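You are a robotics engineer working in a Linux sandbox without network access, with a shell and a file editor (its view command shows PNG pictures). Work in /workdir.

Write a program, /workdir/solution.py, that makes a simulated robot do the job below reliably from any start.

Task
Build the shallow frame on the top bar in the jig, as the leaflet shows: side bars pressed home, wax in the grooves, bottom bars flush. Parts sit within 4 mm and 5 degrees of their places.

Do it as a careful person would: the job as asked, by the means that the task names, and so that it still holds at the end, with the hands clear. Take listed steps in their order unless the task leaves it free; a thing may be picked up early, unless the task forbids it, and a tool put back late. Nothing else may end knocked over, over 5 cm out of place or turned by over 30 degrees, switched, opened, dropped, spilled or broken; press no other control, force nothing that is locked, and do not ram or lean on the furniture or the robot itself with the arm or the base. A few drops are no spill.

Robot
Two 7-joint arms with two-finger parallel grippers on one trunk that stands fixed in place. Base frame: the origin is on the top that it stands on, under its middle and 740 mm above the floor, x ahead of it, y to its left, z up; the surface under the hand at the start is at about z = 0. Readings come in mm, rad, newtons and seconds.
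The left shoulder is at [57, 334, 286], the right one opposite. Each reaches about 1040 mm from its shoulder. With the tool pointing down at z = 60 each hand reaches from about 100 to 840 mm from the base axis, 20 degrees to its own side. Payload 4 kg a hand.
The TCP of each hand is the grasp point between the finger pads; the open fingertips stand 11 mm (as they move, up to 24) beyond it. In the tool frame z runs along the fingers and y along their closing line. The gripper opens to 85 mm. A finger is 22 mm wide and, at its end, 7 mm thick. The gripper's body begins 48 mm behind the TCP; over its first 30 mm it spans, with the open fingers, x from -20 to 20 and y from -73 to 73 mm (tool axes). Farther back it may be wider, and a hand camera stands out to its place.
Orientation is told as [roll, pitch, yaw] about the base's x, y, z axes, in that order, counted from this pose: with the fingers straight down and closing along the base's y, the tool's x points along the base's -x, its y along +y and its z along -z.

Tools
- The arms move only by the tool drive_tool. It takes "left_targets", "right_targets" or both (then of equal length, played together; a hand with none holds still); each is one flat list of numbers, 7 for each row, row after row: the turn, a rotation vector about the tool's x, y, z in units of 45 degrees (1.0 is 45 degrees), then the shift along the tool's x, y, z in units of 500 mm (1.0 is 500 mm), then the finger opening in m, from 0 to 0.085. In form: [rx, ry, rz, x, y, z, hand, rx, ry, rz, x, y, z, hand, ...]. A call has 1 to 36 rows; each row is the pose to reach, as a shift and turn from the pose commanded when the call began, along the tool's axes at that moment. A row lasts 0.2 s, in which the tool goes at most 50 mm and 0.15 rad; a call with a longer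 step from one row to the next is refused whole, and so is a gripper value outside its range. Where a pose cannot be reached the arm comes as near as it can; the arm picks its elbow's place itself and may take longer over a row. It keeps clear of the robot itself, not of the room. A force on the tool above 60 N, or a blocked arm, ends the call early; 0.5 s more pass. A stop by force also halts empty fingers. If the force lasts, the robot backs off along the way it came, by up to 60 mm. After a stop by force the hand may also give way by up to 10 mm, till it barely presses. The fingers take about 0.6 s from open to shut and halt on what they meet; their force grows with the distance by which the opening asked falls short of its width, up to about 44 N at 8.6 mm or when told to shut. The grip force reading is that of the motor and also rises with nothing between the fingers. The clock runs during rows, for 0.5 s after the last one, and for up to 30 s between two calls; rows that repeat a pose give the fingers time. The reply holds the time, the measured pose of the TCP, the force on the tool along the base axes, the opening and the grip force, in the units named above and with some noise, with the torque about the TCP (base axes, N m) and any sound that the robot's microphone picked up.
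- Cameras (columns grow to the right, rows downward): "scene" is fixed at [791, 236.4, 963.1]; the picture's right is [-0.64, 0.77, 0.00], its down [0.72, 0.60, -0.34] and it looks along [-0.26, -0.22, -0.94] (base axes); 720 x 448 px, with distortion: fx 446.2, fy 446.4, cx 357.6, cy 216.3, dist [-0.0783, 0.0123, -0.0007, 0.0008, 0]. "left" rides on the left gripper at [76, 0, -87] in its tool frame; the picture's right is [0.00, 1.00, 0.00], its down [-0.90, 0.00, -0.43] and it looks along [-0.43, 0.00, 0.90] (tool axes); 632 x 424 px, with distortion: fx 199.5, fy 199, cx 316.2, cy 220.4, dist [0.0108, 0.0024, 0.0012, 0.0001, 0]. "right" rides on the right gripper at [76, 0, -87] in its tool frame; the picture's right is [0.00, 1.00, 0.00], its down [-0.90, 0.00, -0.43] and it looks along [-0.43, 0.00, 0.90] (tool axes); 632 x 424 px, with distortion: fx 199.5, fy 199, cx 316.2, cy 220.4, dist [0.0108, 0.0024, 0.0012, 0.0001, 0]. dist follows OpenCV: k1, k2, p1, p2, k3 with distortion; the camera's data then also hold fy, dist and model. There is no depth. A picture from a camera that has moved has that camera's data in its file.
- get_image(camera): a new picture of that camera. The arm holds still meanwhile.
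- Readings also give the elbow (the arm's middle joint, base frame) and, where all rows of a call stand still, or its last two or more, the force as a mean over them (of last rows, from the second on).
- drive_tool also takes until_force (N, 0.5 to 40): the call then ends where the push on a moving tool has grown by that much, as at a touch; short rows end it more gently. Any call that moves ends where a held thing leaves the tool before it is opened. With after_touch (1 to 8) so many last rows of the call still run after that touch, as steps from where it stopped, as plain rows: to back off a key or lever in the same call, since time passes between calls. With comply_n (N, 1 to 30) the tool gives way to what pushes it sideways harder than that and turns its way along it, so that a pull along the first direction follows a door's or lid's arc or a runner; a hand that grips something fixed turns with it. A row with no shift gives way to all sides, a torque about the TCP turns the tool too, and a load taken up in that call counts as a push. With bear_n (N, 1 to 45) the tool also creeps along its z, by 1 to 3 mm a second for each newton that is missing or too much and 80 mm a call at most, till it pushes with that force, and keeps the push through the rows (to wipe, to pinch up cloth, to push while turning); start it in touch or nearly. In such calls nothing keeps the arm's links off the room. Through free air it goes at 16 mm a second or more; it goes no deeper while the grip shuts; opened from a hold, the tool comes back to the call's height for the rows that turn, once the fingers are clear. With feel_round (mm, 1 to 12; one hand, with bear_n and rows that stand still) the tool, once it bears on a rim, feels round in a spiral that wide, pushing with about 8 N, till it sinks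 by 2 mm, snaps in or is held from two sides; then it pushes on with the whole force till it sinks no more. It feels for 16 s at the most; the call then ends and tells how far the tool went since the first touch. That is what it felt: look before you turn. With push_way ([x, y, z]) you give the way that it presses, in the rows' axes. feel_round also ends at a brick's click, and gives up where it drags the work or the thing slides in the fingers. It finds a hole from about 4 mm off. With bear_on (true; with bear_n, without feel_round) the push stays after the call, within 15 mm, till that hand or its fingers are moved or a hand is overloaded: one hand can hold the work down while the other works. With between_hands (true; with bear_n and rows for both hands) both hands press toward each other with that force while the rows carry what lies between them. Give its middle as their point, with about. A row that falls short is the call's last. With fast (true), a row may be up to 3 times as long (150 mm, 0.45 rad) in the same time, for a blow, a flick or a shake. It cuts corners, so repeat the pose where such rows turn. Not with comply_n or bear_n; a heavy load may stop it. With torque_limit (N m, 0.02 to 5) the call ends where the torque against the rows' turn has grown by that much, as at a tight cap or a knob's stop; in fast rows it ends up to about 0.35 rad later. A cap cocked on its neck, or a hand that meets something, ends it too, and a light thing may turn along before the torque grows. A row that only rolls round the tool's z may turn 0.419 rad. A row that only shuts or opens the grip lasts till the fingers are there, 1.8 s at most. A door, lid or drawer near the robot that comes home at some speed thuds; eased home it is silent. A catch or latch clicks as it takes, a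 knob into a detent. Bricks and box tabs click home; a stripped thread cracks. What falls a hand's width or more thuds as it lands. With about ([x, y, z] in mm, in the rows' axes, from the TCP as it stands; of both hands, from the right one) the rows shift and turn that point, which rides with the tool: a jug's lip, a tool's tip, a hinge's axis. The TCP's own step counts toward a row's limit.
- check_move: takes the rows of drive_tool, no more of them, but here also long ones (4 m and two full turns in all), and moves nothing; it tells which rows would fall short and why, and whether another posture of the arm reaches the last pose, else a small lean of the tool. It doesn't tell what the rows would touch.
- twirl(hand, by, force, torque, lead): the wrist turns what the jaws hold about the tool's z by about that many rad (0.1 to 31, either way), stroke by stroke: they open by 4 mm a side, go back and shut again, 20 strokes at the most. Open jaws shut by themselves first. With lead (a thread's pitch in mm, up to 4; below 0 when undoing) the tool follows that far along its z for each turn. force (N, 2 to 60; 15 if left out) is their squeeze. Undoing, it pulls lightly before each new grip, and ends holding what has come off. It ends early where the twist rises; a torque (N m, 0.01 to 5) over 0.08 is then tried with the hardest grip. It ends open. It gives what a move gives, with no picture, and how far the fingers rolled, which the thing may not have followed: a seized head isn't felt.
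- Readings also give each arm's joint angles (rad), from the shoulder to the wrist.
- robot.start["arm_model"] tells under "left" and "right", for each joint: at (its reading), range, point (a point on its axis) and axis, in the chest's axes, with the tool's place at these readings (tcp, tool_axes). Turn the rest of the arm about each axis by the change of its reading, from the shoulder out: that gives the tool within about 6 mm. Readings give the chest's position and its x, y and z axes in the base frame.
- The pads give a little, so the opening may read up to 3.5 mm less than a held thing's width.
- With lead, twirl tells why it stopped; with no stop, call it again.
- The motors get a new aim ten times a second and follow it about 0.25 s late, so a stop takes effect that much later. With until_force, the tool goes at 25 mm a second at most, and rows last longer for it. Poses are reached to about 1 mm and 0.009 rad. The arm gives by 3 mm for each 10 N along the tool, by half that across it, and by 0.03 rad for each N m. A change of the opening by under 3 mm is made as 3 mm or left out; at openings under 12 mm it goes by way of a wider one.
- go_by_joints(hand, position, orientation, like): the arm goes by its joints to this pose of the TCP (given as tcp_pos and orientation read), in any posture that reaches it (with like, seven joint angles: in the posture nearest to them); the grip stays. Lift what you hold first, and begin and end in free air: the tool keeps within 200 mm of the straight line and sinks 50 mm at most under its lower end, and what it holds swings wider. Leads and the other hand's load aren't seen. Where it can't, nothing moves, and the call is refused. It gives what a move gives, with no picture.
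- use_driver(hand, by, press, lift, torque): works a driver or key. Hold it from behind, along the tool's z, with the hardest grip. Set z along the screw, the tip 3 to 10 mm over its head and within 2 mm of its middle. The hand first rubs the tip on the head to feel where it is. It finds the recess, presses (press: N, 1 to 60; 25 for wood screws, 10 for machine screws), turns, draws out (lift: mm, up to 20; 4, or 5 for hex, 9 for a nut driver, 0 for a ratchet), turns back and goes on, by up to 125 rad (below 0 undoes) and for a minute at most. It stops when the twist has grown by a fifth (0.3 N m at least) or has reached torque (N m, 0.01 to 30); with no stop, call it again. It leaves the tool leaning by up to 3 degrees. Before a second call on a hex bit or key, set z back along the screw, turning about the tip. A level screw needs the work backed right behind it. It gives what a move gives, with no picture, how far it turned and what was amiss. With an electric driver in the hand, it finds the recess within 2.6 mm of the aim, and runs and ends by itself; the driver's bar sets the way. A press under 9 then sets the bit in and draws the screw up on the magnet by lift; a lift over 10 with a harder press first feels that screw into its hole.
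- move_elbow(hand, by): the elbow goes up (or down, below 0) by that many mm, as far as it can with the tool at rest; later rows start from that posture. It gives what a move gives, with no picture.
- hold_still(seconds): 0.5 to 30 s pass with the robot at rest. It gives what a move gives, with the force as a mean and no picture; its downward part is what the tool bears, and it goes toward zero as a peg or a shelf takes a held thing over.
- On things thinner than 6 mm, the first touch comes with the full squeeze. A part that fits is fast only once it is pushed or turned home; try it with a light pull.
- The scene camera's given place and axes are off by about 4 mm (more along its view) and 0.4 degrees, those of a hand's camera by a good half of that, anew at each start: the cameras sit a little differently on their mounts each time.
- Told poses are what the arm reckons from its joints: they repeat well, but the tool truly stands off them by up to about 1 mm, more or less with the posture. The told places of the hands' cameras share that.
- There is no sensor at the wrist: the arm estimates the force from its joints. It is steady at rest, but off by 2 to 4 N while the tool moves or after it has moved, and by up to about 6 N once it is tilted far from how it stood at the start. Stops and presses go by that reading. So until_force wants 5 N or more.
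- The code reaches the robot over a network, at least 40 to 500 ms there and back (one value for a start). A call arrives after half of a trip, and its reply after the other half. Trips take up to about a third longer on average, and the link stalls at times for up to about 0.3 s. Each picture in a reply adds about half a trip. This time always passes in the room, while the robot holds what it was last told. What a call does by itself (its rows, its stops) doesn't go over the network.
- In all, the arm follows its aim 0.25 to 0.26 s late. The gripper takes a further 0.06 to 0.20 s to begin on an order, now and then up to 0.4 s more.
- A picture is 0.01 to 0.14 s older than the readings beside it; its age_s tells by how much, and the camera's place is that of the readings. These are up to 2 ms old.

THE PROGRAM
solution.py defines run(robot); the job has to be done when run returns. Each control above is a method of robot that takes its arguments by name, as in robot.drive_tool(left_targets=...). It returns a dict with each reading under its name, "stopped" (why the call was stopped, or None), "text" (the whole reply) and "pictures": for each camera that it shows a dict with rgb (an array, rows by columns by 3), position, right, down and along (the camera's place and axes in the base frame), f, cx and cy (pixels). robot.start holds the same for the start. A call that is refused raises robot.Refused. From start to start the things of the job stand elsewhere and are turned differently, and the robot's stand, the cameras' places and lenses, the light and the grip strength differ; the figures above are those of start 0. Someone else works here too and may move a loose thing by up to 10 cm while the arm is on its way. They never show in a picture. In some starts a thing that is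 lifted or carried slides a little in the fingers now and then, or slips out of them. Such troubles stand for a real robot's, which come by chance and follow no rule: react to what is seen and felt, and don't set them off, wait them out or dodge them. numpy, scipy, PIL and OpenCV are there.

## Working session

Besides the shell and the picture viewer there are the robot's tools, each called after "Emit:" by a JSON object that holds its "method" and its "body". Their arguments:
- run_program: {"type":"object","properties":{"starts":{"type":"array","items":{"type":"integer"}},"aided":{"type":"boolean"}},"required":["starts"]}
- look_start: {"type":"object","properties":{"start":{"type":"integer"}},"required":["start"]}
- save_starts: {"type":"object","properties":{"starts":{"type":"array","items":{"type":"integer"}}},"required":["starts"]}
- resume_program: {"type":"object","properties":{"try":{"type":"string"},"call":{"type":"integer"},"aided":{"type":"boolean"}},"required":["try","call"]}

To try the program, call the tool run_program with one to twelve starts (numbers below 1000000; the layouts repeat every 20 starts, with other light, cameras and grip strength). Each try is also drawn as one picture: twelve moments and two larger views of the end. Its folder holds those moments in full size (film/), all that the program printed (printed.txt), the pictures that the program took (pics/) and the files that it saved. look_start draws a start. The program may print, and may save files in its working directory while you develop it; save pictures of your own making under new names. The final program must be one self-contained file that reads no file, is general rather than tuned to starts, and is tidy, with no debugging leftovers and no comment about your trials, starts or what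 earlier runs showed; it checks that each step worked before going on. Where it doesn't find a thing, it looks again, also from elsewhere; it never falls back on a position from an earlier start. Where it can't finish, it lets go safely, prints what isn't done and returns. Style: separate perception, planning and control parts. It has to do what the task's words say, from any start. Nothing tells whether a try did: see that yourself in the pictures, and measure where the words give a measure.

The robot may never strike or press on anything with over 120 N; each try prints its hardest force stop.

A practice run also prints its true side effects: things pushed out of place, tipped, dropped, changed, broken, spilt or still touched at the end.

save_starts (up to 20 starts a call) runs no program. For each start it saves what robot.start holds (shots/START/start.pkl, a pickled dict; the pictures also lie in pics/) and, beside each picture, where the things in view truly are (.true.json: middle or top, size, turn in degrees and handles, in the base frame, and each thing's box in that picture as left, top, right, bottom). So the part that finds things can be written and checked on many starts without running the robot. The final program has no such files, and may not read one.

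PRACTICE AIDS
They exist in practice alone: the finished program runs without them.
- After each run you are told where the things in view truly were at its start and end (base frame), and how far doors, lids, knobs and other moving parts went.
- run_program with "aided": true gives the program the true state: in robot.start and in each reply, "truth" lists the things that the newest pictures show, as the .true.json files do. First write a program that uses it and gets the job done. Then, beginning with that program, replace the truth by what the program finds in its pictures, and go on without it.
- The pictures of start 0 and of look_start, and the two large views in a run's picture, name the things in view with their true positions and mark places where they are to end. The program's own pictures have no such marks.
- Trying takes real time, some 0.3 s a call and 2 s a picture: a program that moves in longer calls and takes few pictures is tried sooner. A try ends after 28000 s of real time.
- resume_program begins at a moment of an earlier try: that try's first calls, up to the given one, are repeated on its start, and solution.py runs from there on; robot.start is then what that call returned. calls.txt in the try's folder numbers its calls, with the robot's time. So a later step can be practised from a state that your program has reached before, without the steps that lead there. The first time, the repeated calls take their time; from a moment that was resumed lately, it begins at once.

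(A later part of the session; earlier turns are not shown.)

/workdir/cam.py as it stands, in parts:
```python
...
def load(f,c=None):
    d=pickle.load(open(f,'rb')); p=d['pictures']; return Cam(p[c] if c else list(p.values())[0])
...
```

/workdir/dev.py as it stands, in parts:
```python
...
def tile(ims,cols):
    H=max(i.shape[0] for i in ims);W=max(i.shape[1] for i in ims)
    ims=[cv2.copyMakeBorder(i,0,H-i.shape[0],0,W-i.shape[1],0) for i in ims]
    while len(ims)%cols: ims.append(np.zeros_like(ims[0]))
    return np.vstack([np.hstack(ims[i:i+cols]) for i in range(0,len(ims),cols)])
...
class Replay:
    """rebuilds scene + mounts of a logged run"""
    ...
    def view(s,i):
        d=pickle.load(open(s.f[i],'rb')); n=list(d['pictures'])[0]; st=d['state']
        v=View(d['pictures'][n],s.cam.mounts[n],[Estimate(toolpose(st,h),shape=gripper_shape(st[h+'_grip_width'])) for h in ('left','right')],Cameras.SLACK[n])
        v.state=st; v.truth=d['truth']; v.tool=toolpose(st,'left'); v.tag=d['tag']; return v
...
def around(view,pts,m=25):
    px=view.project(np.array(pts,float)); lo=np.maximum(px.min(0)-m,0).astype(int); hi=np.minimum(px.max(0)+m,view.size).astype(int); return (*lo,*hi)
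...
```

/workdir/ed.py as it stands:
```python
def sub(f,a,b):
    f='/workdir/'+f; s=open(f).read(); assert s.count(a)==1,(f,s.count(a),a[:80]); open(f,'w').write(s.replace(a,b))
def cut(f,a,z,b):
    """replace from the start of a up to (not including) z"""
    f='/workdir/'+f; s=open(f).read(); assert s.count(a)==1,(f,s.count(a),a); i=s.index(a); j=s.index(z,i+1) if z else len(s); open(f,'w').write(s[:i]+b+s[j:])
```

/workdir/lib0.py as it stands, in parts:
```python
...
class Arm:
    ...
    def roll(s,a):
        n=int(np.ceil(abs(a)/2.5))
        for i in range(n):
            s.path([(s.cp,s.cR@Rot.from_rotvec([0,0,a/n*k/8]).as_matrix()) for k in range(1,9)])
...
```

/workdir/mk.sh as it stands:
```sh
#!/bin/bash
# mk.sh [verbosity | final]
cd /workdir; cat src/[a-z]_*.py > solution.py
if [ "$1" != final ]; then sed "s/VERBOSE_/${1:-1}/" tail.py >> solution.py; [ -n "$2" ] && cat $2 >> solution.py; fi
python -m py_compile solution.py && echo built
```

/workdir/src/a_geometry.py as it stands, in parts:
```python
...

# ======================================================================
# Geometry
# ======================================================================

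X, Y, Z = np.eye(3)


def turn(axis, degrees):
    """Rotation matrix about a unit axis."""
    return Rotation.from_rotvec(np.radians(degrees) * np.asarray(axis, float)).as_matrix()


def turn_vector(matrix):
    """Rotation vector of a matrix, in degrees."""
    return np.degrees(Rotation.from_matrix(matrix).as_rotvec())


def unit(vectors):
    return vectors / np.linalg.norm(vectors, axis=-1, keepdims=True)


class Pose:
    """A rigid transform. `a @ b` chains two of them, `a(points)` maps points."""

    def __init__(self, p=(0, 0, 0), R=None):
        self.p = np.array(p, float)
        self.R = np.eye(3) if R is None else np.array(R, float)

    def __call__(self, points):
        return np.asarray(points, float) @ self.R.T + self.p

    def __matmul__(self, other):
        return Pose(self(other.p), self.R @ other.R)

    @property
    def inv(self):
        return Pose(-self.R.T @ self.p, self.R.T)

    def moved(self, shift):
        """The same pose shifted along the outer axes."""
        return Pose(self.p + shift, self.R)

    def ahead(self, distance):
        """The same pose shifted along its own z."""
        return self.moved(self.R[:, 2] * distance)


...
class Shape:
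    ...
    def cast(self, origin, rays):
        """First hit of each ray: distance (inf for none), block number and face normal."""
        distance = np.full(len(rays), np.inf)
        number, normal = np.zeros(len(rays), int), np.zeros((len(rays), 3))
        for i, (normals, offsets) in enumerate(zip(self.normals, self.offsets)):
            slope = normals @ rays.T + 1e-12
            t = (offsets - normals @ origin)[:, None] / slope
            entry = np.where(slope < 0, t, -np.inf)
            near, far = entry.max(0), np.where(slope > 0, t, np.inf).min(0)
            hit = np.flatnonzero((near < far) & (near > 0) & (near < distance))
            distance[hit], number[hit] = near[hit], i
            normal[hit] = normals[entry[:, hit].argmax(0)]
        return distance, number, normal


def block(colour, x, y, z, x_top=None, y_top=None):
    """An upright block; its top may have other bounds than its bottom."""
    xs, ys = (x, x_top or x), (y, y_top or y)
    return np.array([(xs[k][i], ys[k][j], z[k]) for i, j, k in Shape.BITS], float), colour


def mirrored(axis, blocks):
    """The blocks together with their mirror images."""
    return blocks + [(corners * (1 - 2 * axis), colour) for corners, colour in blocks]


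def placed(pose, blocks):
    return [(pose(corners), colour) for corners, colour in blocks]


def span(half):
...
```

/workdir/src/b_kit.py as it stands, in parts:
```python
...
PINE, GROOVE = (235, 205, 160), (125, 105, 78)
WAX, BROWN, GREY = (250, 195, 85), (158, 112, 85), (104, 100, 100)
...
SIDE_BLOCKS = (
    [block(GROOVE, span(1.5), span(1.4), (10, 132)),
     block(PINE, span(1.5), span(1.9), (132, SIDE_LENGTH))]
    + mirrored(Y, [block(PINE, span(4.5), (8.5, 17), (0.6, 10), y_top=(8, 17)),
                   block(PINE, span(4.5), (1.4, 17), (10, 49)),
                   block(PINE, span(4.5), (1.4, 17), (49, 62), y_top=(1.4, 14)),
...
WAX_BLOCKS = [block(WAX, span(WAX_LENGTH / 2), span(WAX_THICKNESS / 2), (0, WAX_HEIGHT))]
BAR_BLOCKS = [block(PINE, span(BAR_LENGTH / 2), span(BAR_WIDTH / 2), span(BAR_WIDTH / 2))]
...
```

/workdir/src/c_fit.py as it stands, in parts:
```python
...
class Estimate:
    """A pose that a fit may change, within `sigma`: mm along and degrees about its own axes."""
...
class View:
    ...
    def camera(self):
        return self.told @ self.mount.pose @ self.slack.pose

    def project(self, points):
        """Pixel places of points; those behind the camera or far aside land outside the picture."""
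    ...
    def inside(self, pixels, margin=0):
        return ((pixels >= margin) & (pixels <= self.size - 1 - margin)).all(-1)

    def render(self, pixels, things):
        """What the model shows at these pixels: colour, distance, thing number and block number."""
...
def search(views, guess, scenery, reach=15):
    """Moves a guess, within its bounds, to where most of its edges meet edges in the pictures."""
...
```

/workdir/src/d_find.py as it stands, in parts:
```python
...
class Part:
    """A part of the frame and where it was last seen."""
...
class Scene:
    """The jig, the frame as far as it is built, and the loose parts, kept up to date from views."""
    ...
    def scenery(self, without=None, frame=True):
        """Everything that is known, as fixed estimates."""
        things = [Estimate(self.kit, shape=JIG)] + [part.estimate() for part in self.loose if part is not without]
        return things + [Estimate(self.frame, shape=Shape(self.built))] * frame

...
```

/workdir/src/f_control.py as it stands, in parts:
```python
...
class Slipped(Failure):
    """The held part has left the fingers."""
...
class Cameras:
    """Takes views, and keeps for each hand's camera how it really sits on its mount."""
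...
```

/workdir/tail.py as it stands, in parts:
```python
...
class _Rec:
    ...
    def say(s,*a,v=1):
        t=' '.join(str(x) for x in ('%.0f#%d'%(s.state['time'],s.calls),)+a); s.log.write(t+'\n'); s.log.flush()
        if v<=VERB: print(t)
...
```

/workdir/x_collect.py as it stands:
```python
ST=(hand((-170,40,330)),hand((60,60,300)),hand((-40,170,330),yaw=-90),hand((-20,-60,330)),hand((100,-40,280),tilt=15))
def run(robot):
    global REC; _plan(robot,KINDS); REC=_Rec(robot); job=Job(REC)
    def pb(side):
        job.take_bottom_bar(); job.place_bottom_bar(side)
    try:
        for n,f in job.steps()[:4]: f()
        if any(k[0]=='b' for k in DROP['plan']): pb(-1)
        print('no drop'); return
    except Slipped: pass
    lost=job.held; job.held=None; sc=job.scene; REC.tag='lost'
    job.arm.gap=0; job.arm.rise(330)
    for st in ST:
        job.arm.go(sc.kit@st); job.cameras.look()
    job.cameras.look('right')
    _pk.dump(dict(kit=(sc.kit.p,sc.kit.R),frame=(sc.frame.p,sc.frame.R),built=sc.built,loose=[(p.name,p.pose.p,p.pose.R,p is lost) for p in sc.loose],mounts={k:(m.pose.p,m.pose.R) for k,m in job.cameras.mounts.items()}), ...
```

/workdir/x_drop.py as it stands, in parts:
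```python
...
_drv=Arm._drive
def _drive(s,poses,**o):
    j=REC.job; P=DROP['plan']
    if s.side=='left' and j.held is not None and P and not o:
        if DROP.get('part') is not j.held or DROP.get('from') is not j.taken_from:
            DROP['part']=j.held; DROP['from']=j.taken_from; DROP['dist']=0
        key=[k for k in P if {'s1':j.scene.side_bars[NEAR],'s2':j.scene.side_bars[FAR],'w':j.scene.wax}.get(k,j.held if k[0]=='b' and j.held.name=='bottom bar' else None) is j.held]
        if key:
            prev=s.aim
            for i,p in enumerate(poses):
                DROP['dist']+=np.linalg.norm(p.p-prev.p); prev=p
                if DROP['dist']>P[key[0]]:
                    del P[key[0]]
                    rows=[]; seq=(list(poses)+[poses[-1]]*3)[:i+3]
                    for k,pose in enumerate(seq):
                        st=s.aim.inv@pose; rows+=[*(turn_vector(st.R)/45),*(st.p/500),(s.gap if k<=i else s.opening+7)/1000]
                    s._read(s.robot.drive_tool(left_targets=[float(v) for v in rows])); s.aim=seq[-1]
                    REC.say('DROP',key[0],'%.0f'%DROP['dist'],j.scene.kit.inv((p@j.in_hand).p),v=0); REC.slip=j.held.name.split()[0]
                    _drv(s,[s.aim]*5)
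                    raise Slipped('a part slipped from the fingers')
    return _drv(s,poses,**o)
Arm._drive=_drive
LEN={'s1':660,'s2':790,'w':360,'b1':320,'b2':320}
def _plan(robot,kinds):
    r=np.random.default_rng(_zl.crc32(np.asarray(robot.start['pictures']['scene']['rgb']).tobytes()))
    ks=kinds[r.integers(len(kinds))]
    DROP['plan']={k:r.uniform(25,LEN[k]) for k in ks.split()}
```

```bash
cd /workdir && cat >> dev.py <<'E'
class Lost:
    """state + search views of a collection run"""
    def __init__(s,run):
        s.run=run; st=pickle.load(open('/workdir/runs/%s/state.pk'%run,'rb')); sc=s.scene=Scene(Pose(*st['kit'])); sc.frame=Pose(*st['frame']); sc.built=st['built']
        B={'side bar':SIDE_BLOCKS,'wax sheet':WAX_BLOCKS,'bottom bar':BAR_BLOCKS}
        sc.loose=[Part(n,B[n],Pose(p,R)) for n,p,R,l in st['loose']]; s.part=[q for q,e in zip(sc.loose,st['loose']) if e[3]][0]
        s.cam=Cameras(None,()); s.cam.mounts={k:Estimate(Pose(*v)) for k,v in st['mounts'].items()}
        s.f=sorted(glob.glob('/workdir/runs/%s/*_lost_*.pkl'%run)); s.views=[Replay.view(s,i) for i in range(len(s.f))]
        s.truth=[t for v in s.views for t in v.truth if s.part.name.split()[0] in t['name']]
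E
cat > t12.py <<'E'
from dev import *
import sys
ims=[]
for d in sorted(glob.glob('runs/%s_*/state.pk'%sys.argv[1])):
    r=d.split('/')[1]; L=Lost(r); v=L.views[int(sys.argv[2]) if len(sys.argv)>2 else 2]
    c=around(v,L.scene.kit([(-300,-100,0),(300,-100,140),(-300,220,0),(300,220,0)]),0)
    im=np.ascontiguousarray(v.rgb[c[1]:c[3],c[0]:c[2],::-1]); cv2.putText(im,r,(4,16),0,.5,(0,255,255)); ims.append(im)
cv2.imwrite('v/a.png',tile(ims,3)); print(tile(ims,3).shape)
E
rm -f v/a.png; python t12.py 029
```

```text
(724, 942, 3)
```

View /workdir/v/a.png

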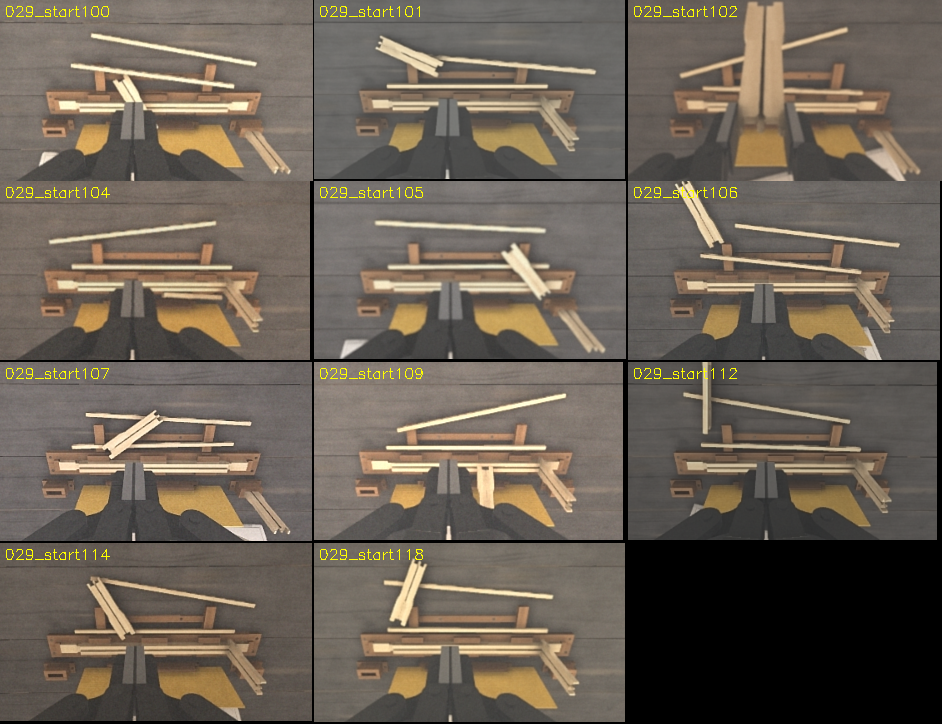

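```bash
cd /workdir && python - <<'E'
from ed import *
sub('x_drop.py',"""                    raise Slipped('a part slipped from the fingers')
""","""                    if s.opening<0.5: raise Slipped('a part slipped from the fingers')
                    REC.say('caught again',v=0); return _drv(s,poses[i+3:] or poses[-1:])
""")
sub('x_drop.py',"LEN={'s1':660,'s2':790,'w':360,'b1':320,'b2':320}","LEN={'s1':600,'s2':700,'w':370,'b1':320,'b2':320}\nLO={'w':110,'b1':200,'b2':200}")
sub('x_drop.py',"r.uniform(25,LEN[k])","r.uniform(LO.get(k,25),LEN[k])")
E
(cat x_drop.py; echo "KINDS=['w']"; cat x_collect.py) > x_tmp.py; ./mk.sh 0 x_tmp.py
```

```text
built
```

Emit:
{"method": "run_program", "body": {"starts": [120,121,122,123,124,125,126,127,132,129,134,138], "aided": true}}

```text
start 120: the program ran to its end; ended at 121 s after 87 calls; force stops 0; side effects: none; picture: runs/030_start120/film.png
truly, at the start (base frame, mm): wax foundation sheet middle [580.0, -37.0, 70.0], turned 180.0 degrees; frame bottom bar middle [623.0, 159.0, 4.0], turned 170.0 degrees; frame bottom bar middle [579.0, 78.0, 18.0], turned -177.0 degrees; frame side bar middle [815.0, -35.0, 78.0], turned -90.0 degrees; frame side bar middle [345.0, -35.0, 78.0], turned -90.0 degrees; leaflet middle [491.0, -237.0, 133.0], turned 177.0 degrees; frame top bar middle [580.0, 32.0, 23.0], turned 180.0 degrees
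truly, at the end (base frame, mm): wax foundation sheet middle [567.0, 138.0, 16.0], turned -175.0 degrees; frame bottom bar middle [623.0, 159.0, 4.0], turned 170.0 degrees; frame bottom bar middle [580.0, 80.0, 18.0], turned -177.0 degrees; frame side bar middle [407.0, 32.0, 84.0], turned 180.0 degrees; frame side bar middle [754.0, 32.0, 84.0], turned 0.0 degrees; leaflet middle [491.0, -237.0, 133.0], turned 177.0 degrees; frame top bar middle [580.0, 32.0, 23.0], turned 180.0 degrees
106#74 >> heard: thud
106#74 DROP w 319 [-20.  24. 176.]
108#75    landed [([567.0, 138.0, 16.0], -175.0, 97, [7.0, 26.0])]

start 121: the program ran to its end; ended at 131 s after 93 calls; force stops 0; side effects: none; picture: runs/030_start121/film.png
truly, at the start (base frame, mm): wax foundation sheet middle [580.0, -37.0, 70.0], turned 180.0 degrees; frame bottom bar middle [667.0, 128.0, 16.0], turned 176.0 degrees; frame bottom bar middle [580.0, 77.0, 18.0], turned 180.0 degrees; frame side bar middle [815.0, -35.0, 78.0], turned -90.0 degrees; frame side bar middle [345.0, -35.0, 78.0], turned -90.0 degrees; leaflet middle [521.0, -251.0, 133.0], turned -163.0 degrees; frame top bar middle [580.0, 32.0, 23.0], turned 180.0 degrees
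truly, at the end (base frame, mm): wax foundation sheet middle [579.0, 32.0, 88.0], turned 180.0 degrees; frame bottom bar middle [667.0, 128.0, 16.0], turned 176.0 degrees; frame bottom bar middle [580.0, 77.0, 18.0], turned 180.0 degrees; frame side bar middle [406.0, 32.0, 84.0], turned -179.0 degrees; frame side bar middle [753.0, 32.0, 84.0], turned 0.0 degrees; leaflet middle [521.0, -251.0, 133.0], turned -163.0 degrees; frame top bar middle [580.0, 32.0, 23.0], turned 180.0 degrees
112#80 DROP w 365 [  0.4   0.2 170.1]
114#81    landed [([579.0, 32.0, 88.0], 180.0, 0, [26.0, 150.0])]

start 122: the program ran to its end; ended at 128 s after 82 calls; force stops 0; side effects: none; picture: runs/030_start122/film.png
truly, at the start (base frame, mm): wax foundation sheet middle [580.0, -37.0, 70.0], turned 180.0 degrees; frame bottom bar middle [534.0, 153.0, 14.0], turned -164.0 degrees; frame bottom bar middle [582.0, 68.0, 18.0], turned 179.0 degrees; frame side bar middle [815.0, -35.0, 78.0], turned -90.0 degrees; frame side bar middle [345.0, -35.0, 78.0], turned -90.0 degrees; frame top bar middle [580.0, 32.0, 23.0], turned 180.0 degrees; leaflet middle [704.0, -274.0, 133.0], turned -160.0 degrees
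truly, at the end (base frame, mm): wax foundation sheet middle [558.0, 143.0, 17.0], turned 179.0 degrees; frame bottom bar middle [534.0, 156.0, 4.0], turned -166.0 degrees; frame bottom bar middle [581.0, 118.0, 14.0], turned -170.0 degrees; frame side bar middle [407.0, 32.0, 84.0], turned -180.0 degrees; frame side bar middle [754.0, 32.0, 84.0], turned 0.0 degrees; frame top bar middle [580.0, 32.0, 23.0], turned -180.0 degrees; leaflet middle [704.0, -274.0, 133.0], turned -160.0 degrees
111#69 >> heard: thud
111#69 DROP w 259 [-13.3  -6.3 205. ]
113#70    landed [([558.0, 143.0, 17.0], 179.0, 95, [7.0, 27.0])]

start 123: the program ran to its end; ended at 113 s after 84 calls; force stops 0; side effects: none; picture: runs/030_start123/film.png
truly, at the start (base frame, mm): wax foundation sheet middle [580.0, -37.0, 70.0], turned 180.0 degrees; frame bottom bar middle [556.0, 165.0, 12.0], turned 165.0 degrees; frame bottom bar middle [580.0, 77.0, 18.0], turned 180.0 degrees; frame side bar middle [815.0, -35.0, 78.0], turned -90.0 degrees; frame side bar middle [345.0, -35.0, 78.0], turned -90.0 degrees; leaflet middle [611.0, -259.0, 133.0], turned -172.0 degrees; frame top bar middle [580.0, 32.0, 23.0], turned 180.0 degrees
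truly, at the end (base frame, mm): wax foundation sheet middle [564.0, 139.0, 16.0], turned -180.0 degrees; frame bottom bar middle [558.0, 175.0, 4.0], turned 165.0 degrees; frame bottom bar middle [580.0, 80.0, 18.0], turned 179.0 degrees; frame side bar middle [407.0, 32.0, 84.0], turned -180.0 degrees; frame side bar middle [754.0, 32.0, 84.0], turned 0.0 degrees; leaflet middle [611.0, -259.0, 133.0], turned -172.0 degrees; frame top bar middle [580.0, 32.0, 23.0], turned 180.0 degrees
96#71 >> heard: thud
96#71 DROP w 319 [-20.  24. 176.]
98#72    landed [([564.0, 139.0, 16.0], -180.0, 97, [7.0, 25.0])]

start 124: the program ran to its end; ended at 128 s after 87 calls; force stops 0; side effects: none; picture: runs/030_start124/film.png
truly, at the start (base frame, mm): wax foundation sheet middle [580.0, -37.0, 70.0], turned 180.0 degrees; frame bottom bar middle [533.0, 152.0, 4.0], turned -173.0 degrees; frame bottom bar middle [580.0, 77.0, 18.0], turned 180.0 degrees; frame side bar middle [815.0, -35.0, 78.0], turned -90.0 degrees; frame side bar middle [345.0, -35.0, 78.0], turned -90.0 degrees; leaflet middle [471.0, -268.0, 133.0], turned -169.0 degrees; frame top bar middle [580.0, 32.0, 23.0], turned 180.0 degrees
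truly, at the end (base frame, mm): wax foundation sheet middle [580.0, 32.0, 88.0], turned -180.0 degrees; frame bottom bar middle [533.0, 152.0, 4.0], turned -173.0 degrees; frame bottom bar middle [580.0, 77.0, 18.0], turned 180.0 degrees; frame side bar middle [406.0, 32.0, 84.0], turned 180.0 degrees; frame side bar middle [753.0, 32.0, 84.0], turned 1.0 degrees; leaflet middle [471.0, -268.0, 133.0], turned -169.0 degrees; frame top bar middle [580.0, 32.0, 23.0], turned -180.0 degrees
no drop

start 125: the program ran to its end; ended at 114 s after 83 calls; force stops 0; side effects: none; picture: runs/030_start125/film.png
truly, at the start (base frame, mm): wax foundation sheet middle [580.0, -37.0, 70.0], turned 180.0 degrees; frame bottom bar middle [563.0, 165.0, 4.0], turned 177.0 degrees; frame bottom bar middle [580.0, 77.0, 18.0], turned 180.0 degrees; frame side bar middle [815.0, -35.0, 78.0], turned -90.0 degrees; frame side bar middle [345.0, -35.0, 78.0], turned -90.0 degrees; leaflet middle [458.0, -255.0, 133.0], turned -179.0 degrees; frame top bar middle [580.0, 32.0, 23.0], turned 180.0 degrees
truly, at the end (base frame, mm): wax foundation sheet middle [577.0, 18.0, 84.0], turned -177.0 degrees; frame bottom bar middle [563.0, 165.0, 4.0], turned 177.0 degrees; frame bottom bar middle [580.0, 77.0, 18.0], turned 180.0 degrees; frame side bar middle [407.0, 32.0, 84.0], turned -180.0 degrees; frame side bar middle [754.0, 32.0, 84.0], turned 0.0 degrees; leaflet middle [458.0, -255.0, 133.0], turned -179.0 degrees; frame top bar middle [580.0, 32.0, 23.0], turned 180.0 degrees
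99#70 >> heard: thud
99#70 DROP w 197 [  0. -67. 205.]
101#71    landed [([577.0, 18.0, 84.0], -177.0, 8, [22.0, 145.0])]

start 126: the program ran to its end; ended at 126 s after 87 calls; force stops 0; side effects: none; picture: runs/030_start126/film.png
truly, at the start (base frame, mm): wax foundation sheet middle [580.0, -37.0, 70.0], turned 180.0 degrees; frame bottom bar middle [656.0, 146.0, 4.0], turned 173.0 degrees; frame bottom bar middle [580.0, 77.0, 18.0], turned 180.0 degrees; frame side bar middle [815.0, -35.0, 78.0], turned -90.0 degrees; frame side bar middle [345.0, -35.0, 78.0], turned -90.0 degrees; leaflet middle [637.0, -254.0, 133.0], turned -166.0 degrees; frame top bar middle [580.0, 32.0, 23.0], turned 180.0 degrees
truly, at the end (base frame, mm): wax foundation sheet middle [560.0, 7.0, 56.0], turned -178.0 degrees; frame bottom bar middle [656.0, 146.0, 4.0], turned 173.0 degrees; frame bottom bar middle [580.0, 77.0, 18.0], turned 180.0 degrees; frame side bar middle [407.0, 40.0, 85.0], turned 180.0 degrees; frame side bar middle [754.0, 39.0, 85.0], turned 0.0 degrees; frame top bar middle [580.0, 32.0, 24.0], turned 180.0 degrees; leaflet middle [637.0, -254.0, 133.0], turned -166.0 degrees
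110#74 >> heard: thud
110#74 DROP w 228 [ -6.7 -36.7 205. ]
112#75    landed [([560.0, 7.0, 56.0], -178.0, 26, [0.0, 113.0])]

start 127: the program ran to its end; ended at 133 s after 85 calls; force stops 0; side effects: none; picture: runs/030_start127/film.png
truly, at the start (base frame, mm): wax foundation sheet middle [580.0, -37.0, 70.0], turned 180.0 degrees; frame bottom bar middle [611.0, 141.0, 4.0], turned 177.0 degrees; frame bottom bar middle [576.0, 84.0, 18.0], turned -179.0 degrees; frame side bar middle [815.0, -35.0, 78.0], turned -90.0 degrees; frame side bar middle [345.0, -35.0, 78.0], turned -90.0 degrees; leaflet middle [682.0, -262.0, 133.0], turned 178.0 degrees; frame top bar middle [580.0, 32.0, 23.0], turned 180.0 degrees
truly, at the end (base frame, mm): wax foundation sheet middle [570.0, 6.0, 58.0], turned -176.0 degrees; frame bottom bar middle [611.0, 141.0, 4.0], turned 177.0 degrees; frame bottom bar middle [576.0, 84.0, 18.0], turned -179.0 degrees; frame side bar middle [407.0, 33.0, 85.0], turned -180.0 degrees; frame side bar middle [754.0, 33.0, 85.0], turned 0.0 degrees; frame top bar middle [580.0, 32.0, 23.0], turned -180.0 degrees; leaflet middle [682.0, -262.0, 133.0], turned 178.0 degrees
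114#72 >> heard: thud
114#72 DROP w 197 [  0. -67. 205.]
116#73    landed [([570.0, 6.0, 58.0], -176.0, 21, [0.0, 116.0])]

start 132: the program ran to its end; ended at 119 s after 85 calls; force stops 0; side effects: none; picture: runs/030_start132/film.png
truly, at the start (base frame, mm): wax foundation sheet middle [480.0, -37.0, 70.0], turned 180.0 degrees; frame bottom bar middle [452.0, 164.0, 4.0], turned 171.0 degrees; frame bottom bar middle [480.0, 77.0, 18.0], turned 180.0 degrees; frame side bar middle [715.0, -35.0, 78.0], turned -90.0 degrees; frame side bar middle [245.0, -35.0, 78.0], turned -90.0 degrees; leaflet middle [418.0, -263.0, 133.0], turned 159.0 degrees; frame top bar middle [480.0, 32.0, 23.0], turned 180.0 degrees
truly, at the end (base frame, mm): wax foundation sheet middle [479.0, -33.0, 70.0], turned 180.0 degrees; frame bottom bar middle [452.0, 164.0, 4.0], turned 171.0 degrees; frame bottom bar middle [480.0, 77.0, 18.0], turned 180.0 degrees; frame side bar middle [306.0, 32.0, 84.0], turned -180.0 degrees; frame side bar middle [653.0, 32.0, 84.0], turned 0.0 degrees; leaflet middle [418.0, -263.0, 133.0], turned 159.0 degrees; frame top bar middle [480.0, 32.0, 23.0], turned 180.0 degrees
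100#72 >> heard: thud
100#72 DROP w 157 [ -0.  -67.5 164.5]
102#73    landed [([479.0, -33.0, 70.0], 180.0, 3, [8.0, 132.0])]

start 129: the program ran to its end; ended at 110 s after 82 calls; force stops 0; side effects: none; picture: runs/030_start129/film.png
truly, at the start (base frame, mm): wax foundation sheet middle [580.0, -37.0, 70.0], turned 180.0 degrees; frame bottom bar middle [606.0, 155.0, 12.0], turned -168.0 degrees; frame bottom bar middle [580.0, 77.0, 18.0], turned 180.0 degrees; frame side bar middle [815.0, -35.0, 78.0], turned -90.0 degrees; frame side bar middle [345.0, -35.0, 78.0], turned -90.0 degrees; leaflet middle [524.0, -262.0, 133.0], turned -171.0 degrees; frame top bar middle [580.0, 32.0, 23.0], turned 180.0 degrees
truly, at the end (base frame, mm): wax foundation sheet middle [558.0, 60.0, 62.0], turned 180.0 degrees; frame bottom bar middle [606.0, 155.0, 12.0], turned -168.0 degrees; frame bottom bar middle [580.0, 77.0, 18.0], turned 180.0 degrees; frame side bar middle [407.0, 32.0, 84.0], turned 180.0 degrees; frame side bar middle [754.0, 32.0, 84.0], turned 0.0 degrees; leaflet middle [524.0, -262.0, 133.0], turned -171.0 degrees; frame top bar middle [580.0, 32.0, 23.0], turned 180.0 degrees
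94#69 >> heard: thud
94#69 DROP w 259 [-13.3  -6.3 205. ]
96#70    landed [([558.0, 60.0, 62.0], 180.0, 4, [0.0, 124.0])]

start 134: the program ran to its end; ended at 108 s after 85 calls; force stops 0; side effects: none; picture: runs/030_start134/film.png
truly, at the start (base frame, mm): wax foundation sheet middle [480.0, -37.0, 70.0], turned 180.0 degrees; frame bottom bar middle [521.0, 159.0, 4.0], turned 170.0 degrees; frame bottom bar middle [480.0, 74.0, 18.0], turned 180.0 degrees; frame side bar middle [715.0, -35.0, 78.0], turned -90.0 degrees; frame side bar middle [245.0, -35.0, 78.0], turned -90.0 degrees; leaflet middle [506.0, -256.0, 133.0], turned 179.0 degrees; frame top bar middle [480.0, 32.0, 23.0], turned 180.0 degrees
truly, at the end (base frame, mm): wax foundation sheet middle [464.0, 159.0, 13.0], turned -173.0 degrees; frame bottom bar middle [521.0, 162.0, 4.0], turned 170.0 degrees; frame bottom bar middle [481.0, 74.0, 18.0], turned 178.0 degrees; frame side bar middle [307.0, 32.0, 84.0], turned -180.0 degrees; frame side bar middle [654.0, 32.0, 84.0], turned 0.0 degrees; leaflet middle [506.0, -256.0, 133.0], turned 179.0 degrees; frame top bar middle [480.0, 32.0, 23.0], turned 180.0 degrees
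93#72 >> heard: thud
93#72 DROP w 319 [-20.  24. 176.]
95#73    landed [([464.0, 159.0, 13.0], -173.0, 97, [0.0, 25.0])]

start 138: the program ran to its end; ended at 127 s after 83 calls; force stops 0; side effects: none; picture: runs/030_start138/film.png
truly, at the start (base frame, mm): wax foundation sheet middle [530.0, -37.0, 70.0], turned 180.0 degrees; frame bottom bar middle [532.0, 165.0, 4.0], turned 175.0 degrees; frame bottom bar middle [530.0, 77.0, 18.0], turned 180.0 degrees; frame side bar middle [765.0, -35.0, 78.0], turned -90.0 degrees; frame side bar middle [295.0, -35.0, 78.0], turned -90.0 degrees; leaflet middle [475.0, -246.0, 133.0], turned -162.0 degrees; frame top bar middle [530.0, 32.0, 23.0], turned 180.0 degrees
truly, at the end (base frame, mm): wax foundation sheet middle [530.0, -35.0, 70.0], turned 180.0 degrees; frame bottom bar middle [532.0, 165.0, 4.0], turned 175.0 degrees; frame bottom bar middle [530.0, 77.0, 18.0], turned 180.0 degrees; frame side bar middle [357.0, 32.0, 84.0], turned -180.0 degrees; frame side bar middle [704.0, 32.0, 84.0], turned 0.0 degrees; leaflet middle [475.0, -246.0, 133.0], turned -162.0 degrees; frame top bar middle [530.0, 32.0, 23.0], turned 180.0 degrees
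110#70 DROP w 156 [  0.1 -67.7 164.5]
112#71    landed [([530.0, -35.0, 70.0], 180.0, 0, [8.0, 132.0])]
```

```bash
cd /workdir && rm -f v/a.png; python t12.py 030
```

```text
(728, 945, 3)
```

View /workdir/v/a.png

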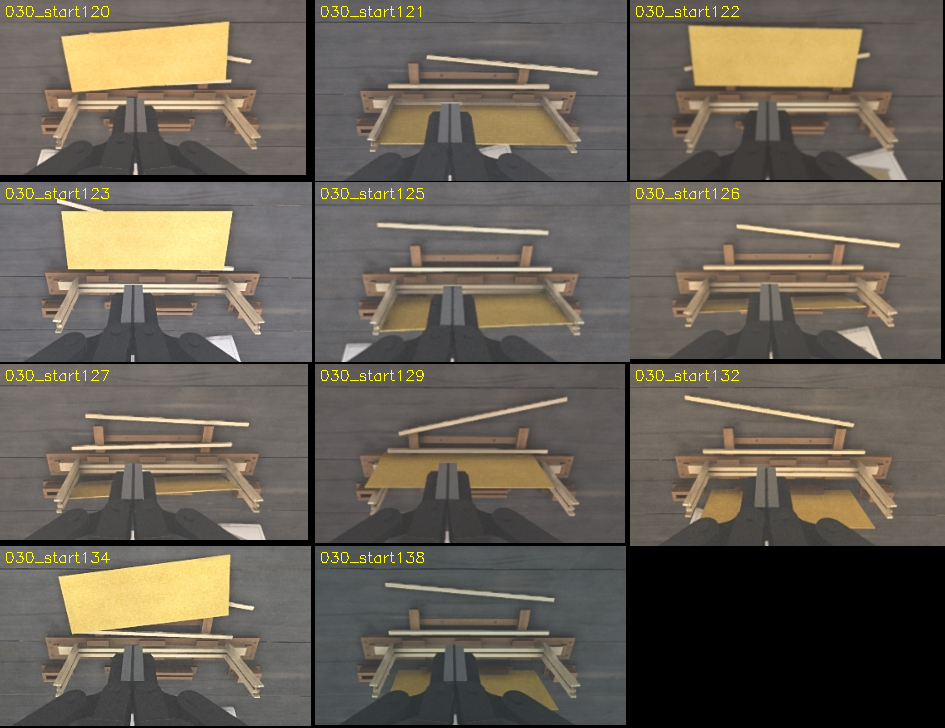

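```bash
cd /workdir && cp -r src src_v2 && python - <<'E'
from ed import *
# geometry additions
sub('src/a_geometry.py','''        return distance, number, normal

''','''        return distance, number, normal

    def clearance(self, points):
        """How far the nearest of the points stays outside the shape, at the least."""
        heights = np.einsum("bfa,na->bfn", self.normals, points, optimize=True) - self.offsets[..., None]
        return heights.max(1).min(initial=np.inf)

    def skin(self, spacing):
        """Points spread over the faces of the blocks."""
        points = []
        for corners in self.corners:
            counts = np.linalg.norm(corners[[4, 2, 1]] - corners[0], axis=1) // spacing + 2
            shares = grid(*(np.linspace(0, 1, int(count)) for count in counts))
            shares = shares[(shares % 1 == 0).any(1), None]
            points.append(np.where(self.BITS, shares, 1 - shares).prod(2) @ corners)
        return np.vstack(points)

''')
sub('src/a_geometry.py','''class Pose:
''','''def grid(*axes):
    """All combinations of the values, one in each row."""
    return np.stack(np.meshgrid(*axes, indexing="ij"), -1).reshape(-1, len(axes))


class Pose:
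''')
open('/workdir/src/d_cloud.py','w').write('''

# ======================================================================
# Perception: finding a part that may lie anywhere, by its colour
# ======================================================================

MATERIALS = (GREY, BROWN, PINE, WAX)
TINT_SPREAD = np.array([0.03, 0.05, 0.3])
SEARCH_SPACE = (np.arange(-420, 420, 7.0), np.arange(-240, 330, 5.0), np.arange(3, 160, 6.0))


class Sighting:
    """Where a view shows a material that the known things do not account for."""

    def __init__(self, view, scenery, material):
        self.view = view
        pixels = np.stack(np.meshgrid(*(np.arange(0.5, size - 1, 2) for size in view.size)), -1)
        model, self.distance, _, _ = view.render(pixels, scenery)
        warmth = np.array([colour[0] / colour[2] for colour in MATERIALS])
        expected = abs(model[..., :1] / model[..., 2:] - warmth).argmin(-1)
        expected[np.isnan(model[..., 0])] = -1
        rgb = cv2.resize(view.rgb.astype(np.float32), expected.shape[::-1], interpolation=cv2.INTER_AREA)
        red, green, blue = np.log(rgb + 5).transpose(2, 0, 1)
        tint = np.stack([red - green, blue - green, green], -1)
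        table, jig, pine = (np.median(tint[expected == number], axis=0) for number in range(3))
        typical = np.array([table, jig, pine, table + (pine - table) * (2.4, 2.4, 0.5)])
        likeness = (1 + (((tint[..., None, :] - typical) / TINT_SPREAD) ** 2).sum(-1) / 4) ** -3
        number = MATERIALS.index(material)
        self.vote = 2 * likeness[..., number] / likeness.sum(-1) - 1
        accounted = cv2.dilate((expected == number).astype(np.uint8), np.ones((3, 3))) > 0
        self.vote[accounted] = np.minimum(self.vote[accounted], 0.2)

    def votes(self, points):
        """For each point, from 1 if the material shows there to -1 if not; 0 if the point is hidden."""
        pixels = self.view.project(points)
        column, row = np.moveaxis(np.clip(pixels // 2, 0, self.view.size // 2 - 1).astype(int), -1, 0)
        free = np.linalg.norm(points - self.view.camera.p, axis=-1) < self.distance[row, column] + 2
        return self.vote[row, column] * (free & self.view.inside(pixels))


def rough_pose(sightings, part, kit):
    """The pose at which most of a part lies where the views show its material, by random search."""
    def votes(points):
        return sum(sighting.votes(points) for sighting in sightings)

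    corners = part.shape.corners.reshape(-1, 3)
    size, middle = np.ptp(corners, axis=0), (corners.min(0) + corners.max(0)) / 2
    body = grid(*(np.linspace(-0.5, 0.5, count) * max(extent - 6, 0)
                  for extent, count in zip(size, np.rint(np.sqrt(size / 2 - 1) + 0.01).clip(1).astype(int))))
    space = kit(grid(*SEARCH_SPACE))
    strength = votes(space)
    seeds = space[strength > 0.6 * strength.max()]
    if strength.max() < 1.5:
        return None
    random = np.random.default_rng(0)
    a, b = random.choice(seeds, (2, 3000)) + random.normal(size=(2, 3000, 3))
    along = unit(b - a)
    across = unit(np.cross(along, random.normal(size=a.shape)))
    axes = np.roll(np.stack([along, across, np.cross(along, across)], -1), size.argmax(), -1)
    centres, turns = (a + b) / 2, Rotation.from_matrix(axes)
    for spread in np.geomspace(20, 1, 12):
        points = centres[:, None] + np.einsum("nab,kb->nka", turns.as_matrix(), body)
        parents = np.repeat(np.argsort(-np.maximum(votes(points), -1).mean(1))[:30], 40)
        noise = spread * random.normal(size=(len(parents), 6)) * random.random((len(parents), 6)) ** 2
        noise[::40] = 0
        centres = centres[parents] + turns[parents].apply(noise[:, :3])
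        turns = turns[parents] * Rotation.from_rotvec(noise[:, 3:] * 2 / (np.roll(size, 1) + np.roll(size, 2)))
    return Pose(centres[0], turns[0].as_matrix()) @ Pose(-middle)
''')
E
cat > t13.py <<'E'
from dev import *
import sys
ims=[]
CEN={'side bar':70,'wax sheet':62,'bottom bar':0}
for d in sorted(sum([glob.glob('runs/%s*/state.pk'%a) for a in sys.argv[1:]],[])):
    r=d.split('/')[1]; L=Lost(r); sc=L.scene; p=L.part; t=time.process_time()
    S=[Sighting(v,sc.scenery(without=p),WAX if p.name[0]=='w' else PINE) for v in L.views]; t1=time.process_time()
    pose=rough_pose(S,p,sc.kit); t2=time.process_time()
    if pose is None: print(r,'none'); continue
    c=pose([0,0,CEN[p.name]]); T=min(L.truth[::-1],key=lambda t:np.linalg.norm(t['centre']-c))
    print(r,'err',(c-T['centre']).round(1),'tilt %.0f/%d'%(np.degrees(np.arccos(pose.R[2,2])),T['tilt']),'yaw %.0f/%d'%(np.degrees(np.arctan2(pose.R[1,0],pose.R[0,0])),T['yaw']),'t %.1f %.1f'%(t1-t,t2-t1))
    for k in (1,2):
        s=S[k]; im=cv2.resize(((s.vote+1)*127).astype(np.uint8),None,fx=1,fy=1); im=cv2.cvtColor(im,cv2.COLOR_GRAY2BGR)
        for q in s.view.project(pose(p.shape.corners.reshape(-1,3))): cv2.circle(im,tuple(int(x/2) for x in q),0,(0,0,255))
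        cv2.putText(im,r,(4,12),0,.4,(0,255,255)); ims.append(im)
cv2.imwrite('v/a.png',tile(ims,4))
E
rm -f v/a.png; python t13.py 029
```

```text
029_start100 err [-51.3  75.7 -18.1] tilt 91/70 yaw -97/-90 t 2.1 1.6
029_start101 err [0.5 0.  5. ] tilt 85/95 yaw -121/83 t 1.7 1.6
029_start102 err [  10.6 -123.6  -21.6] tilt 51/0 yaw 83/-90 t 1.8 1.5
029_start104 err [143.8 321.8  29.5] tilt 131/0 yaw -94/0 t 1.7 1.5
029_start105 err [146.9 295.5 103.3] tilt 49/79 yaw -164/-90 t 1.5 1.5
029_start106 err [  5.  -19.   10.6] tilt 88/90 yaw 12/-48 t 1.6 1.5
029_start107 err [ 9.5  6.  -1.3] tilt 104/97 yaw 110/-89 t 1.5 1.4
029_start109 err [  7.7   0.5 -11.9] tilt 160/35 yaw -1/-90 t 1.6 1.5
029_start112 err [ 0.5 -1.   1.1] tilt 89/90 yaw 174/174 t 1.5 1.5
029_start114 err [ 2.7 -3.4  9.4] tilt 114/96 yaw 51/90 t 1.6 1.6
029_start118 err [-0.8 -0.4  6.8] tilt 83/96 yaw -35/91 t 1.5 1.5
```

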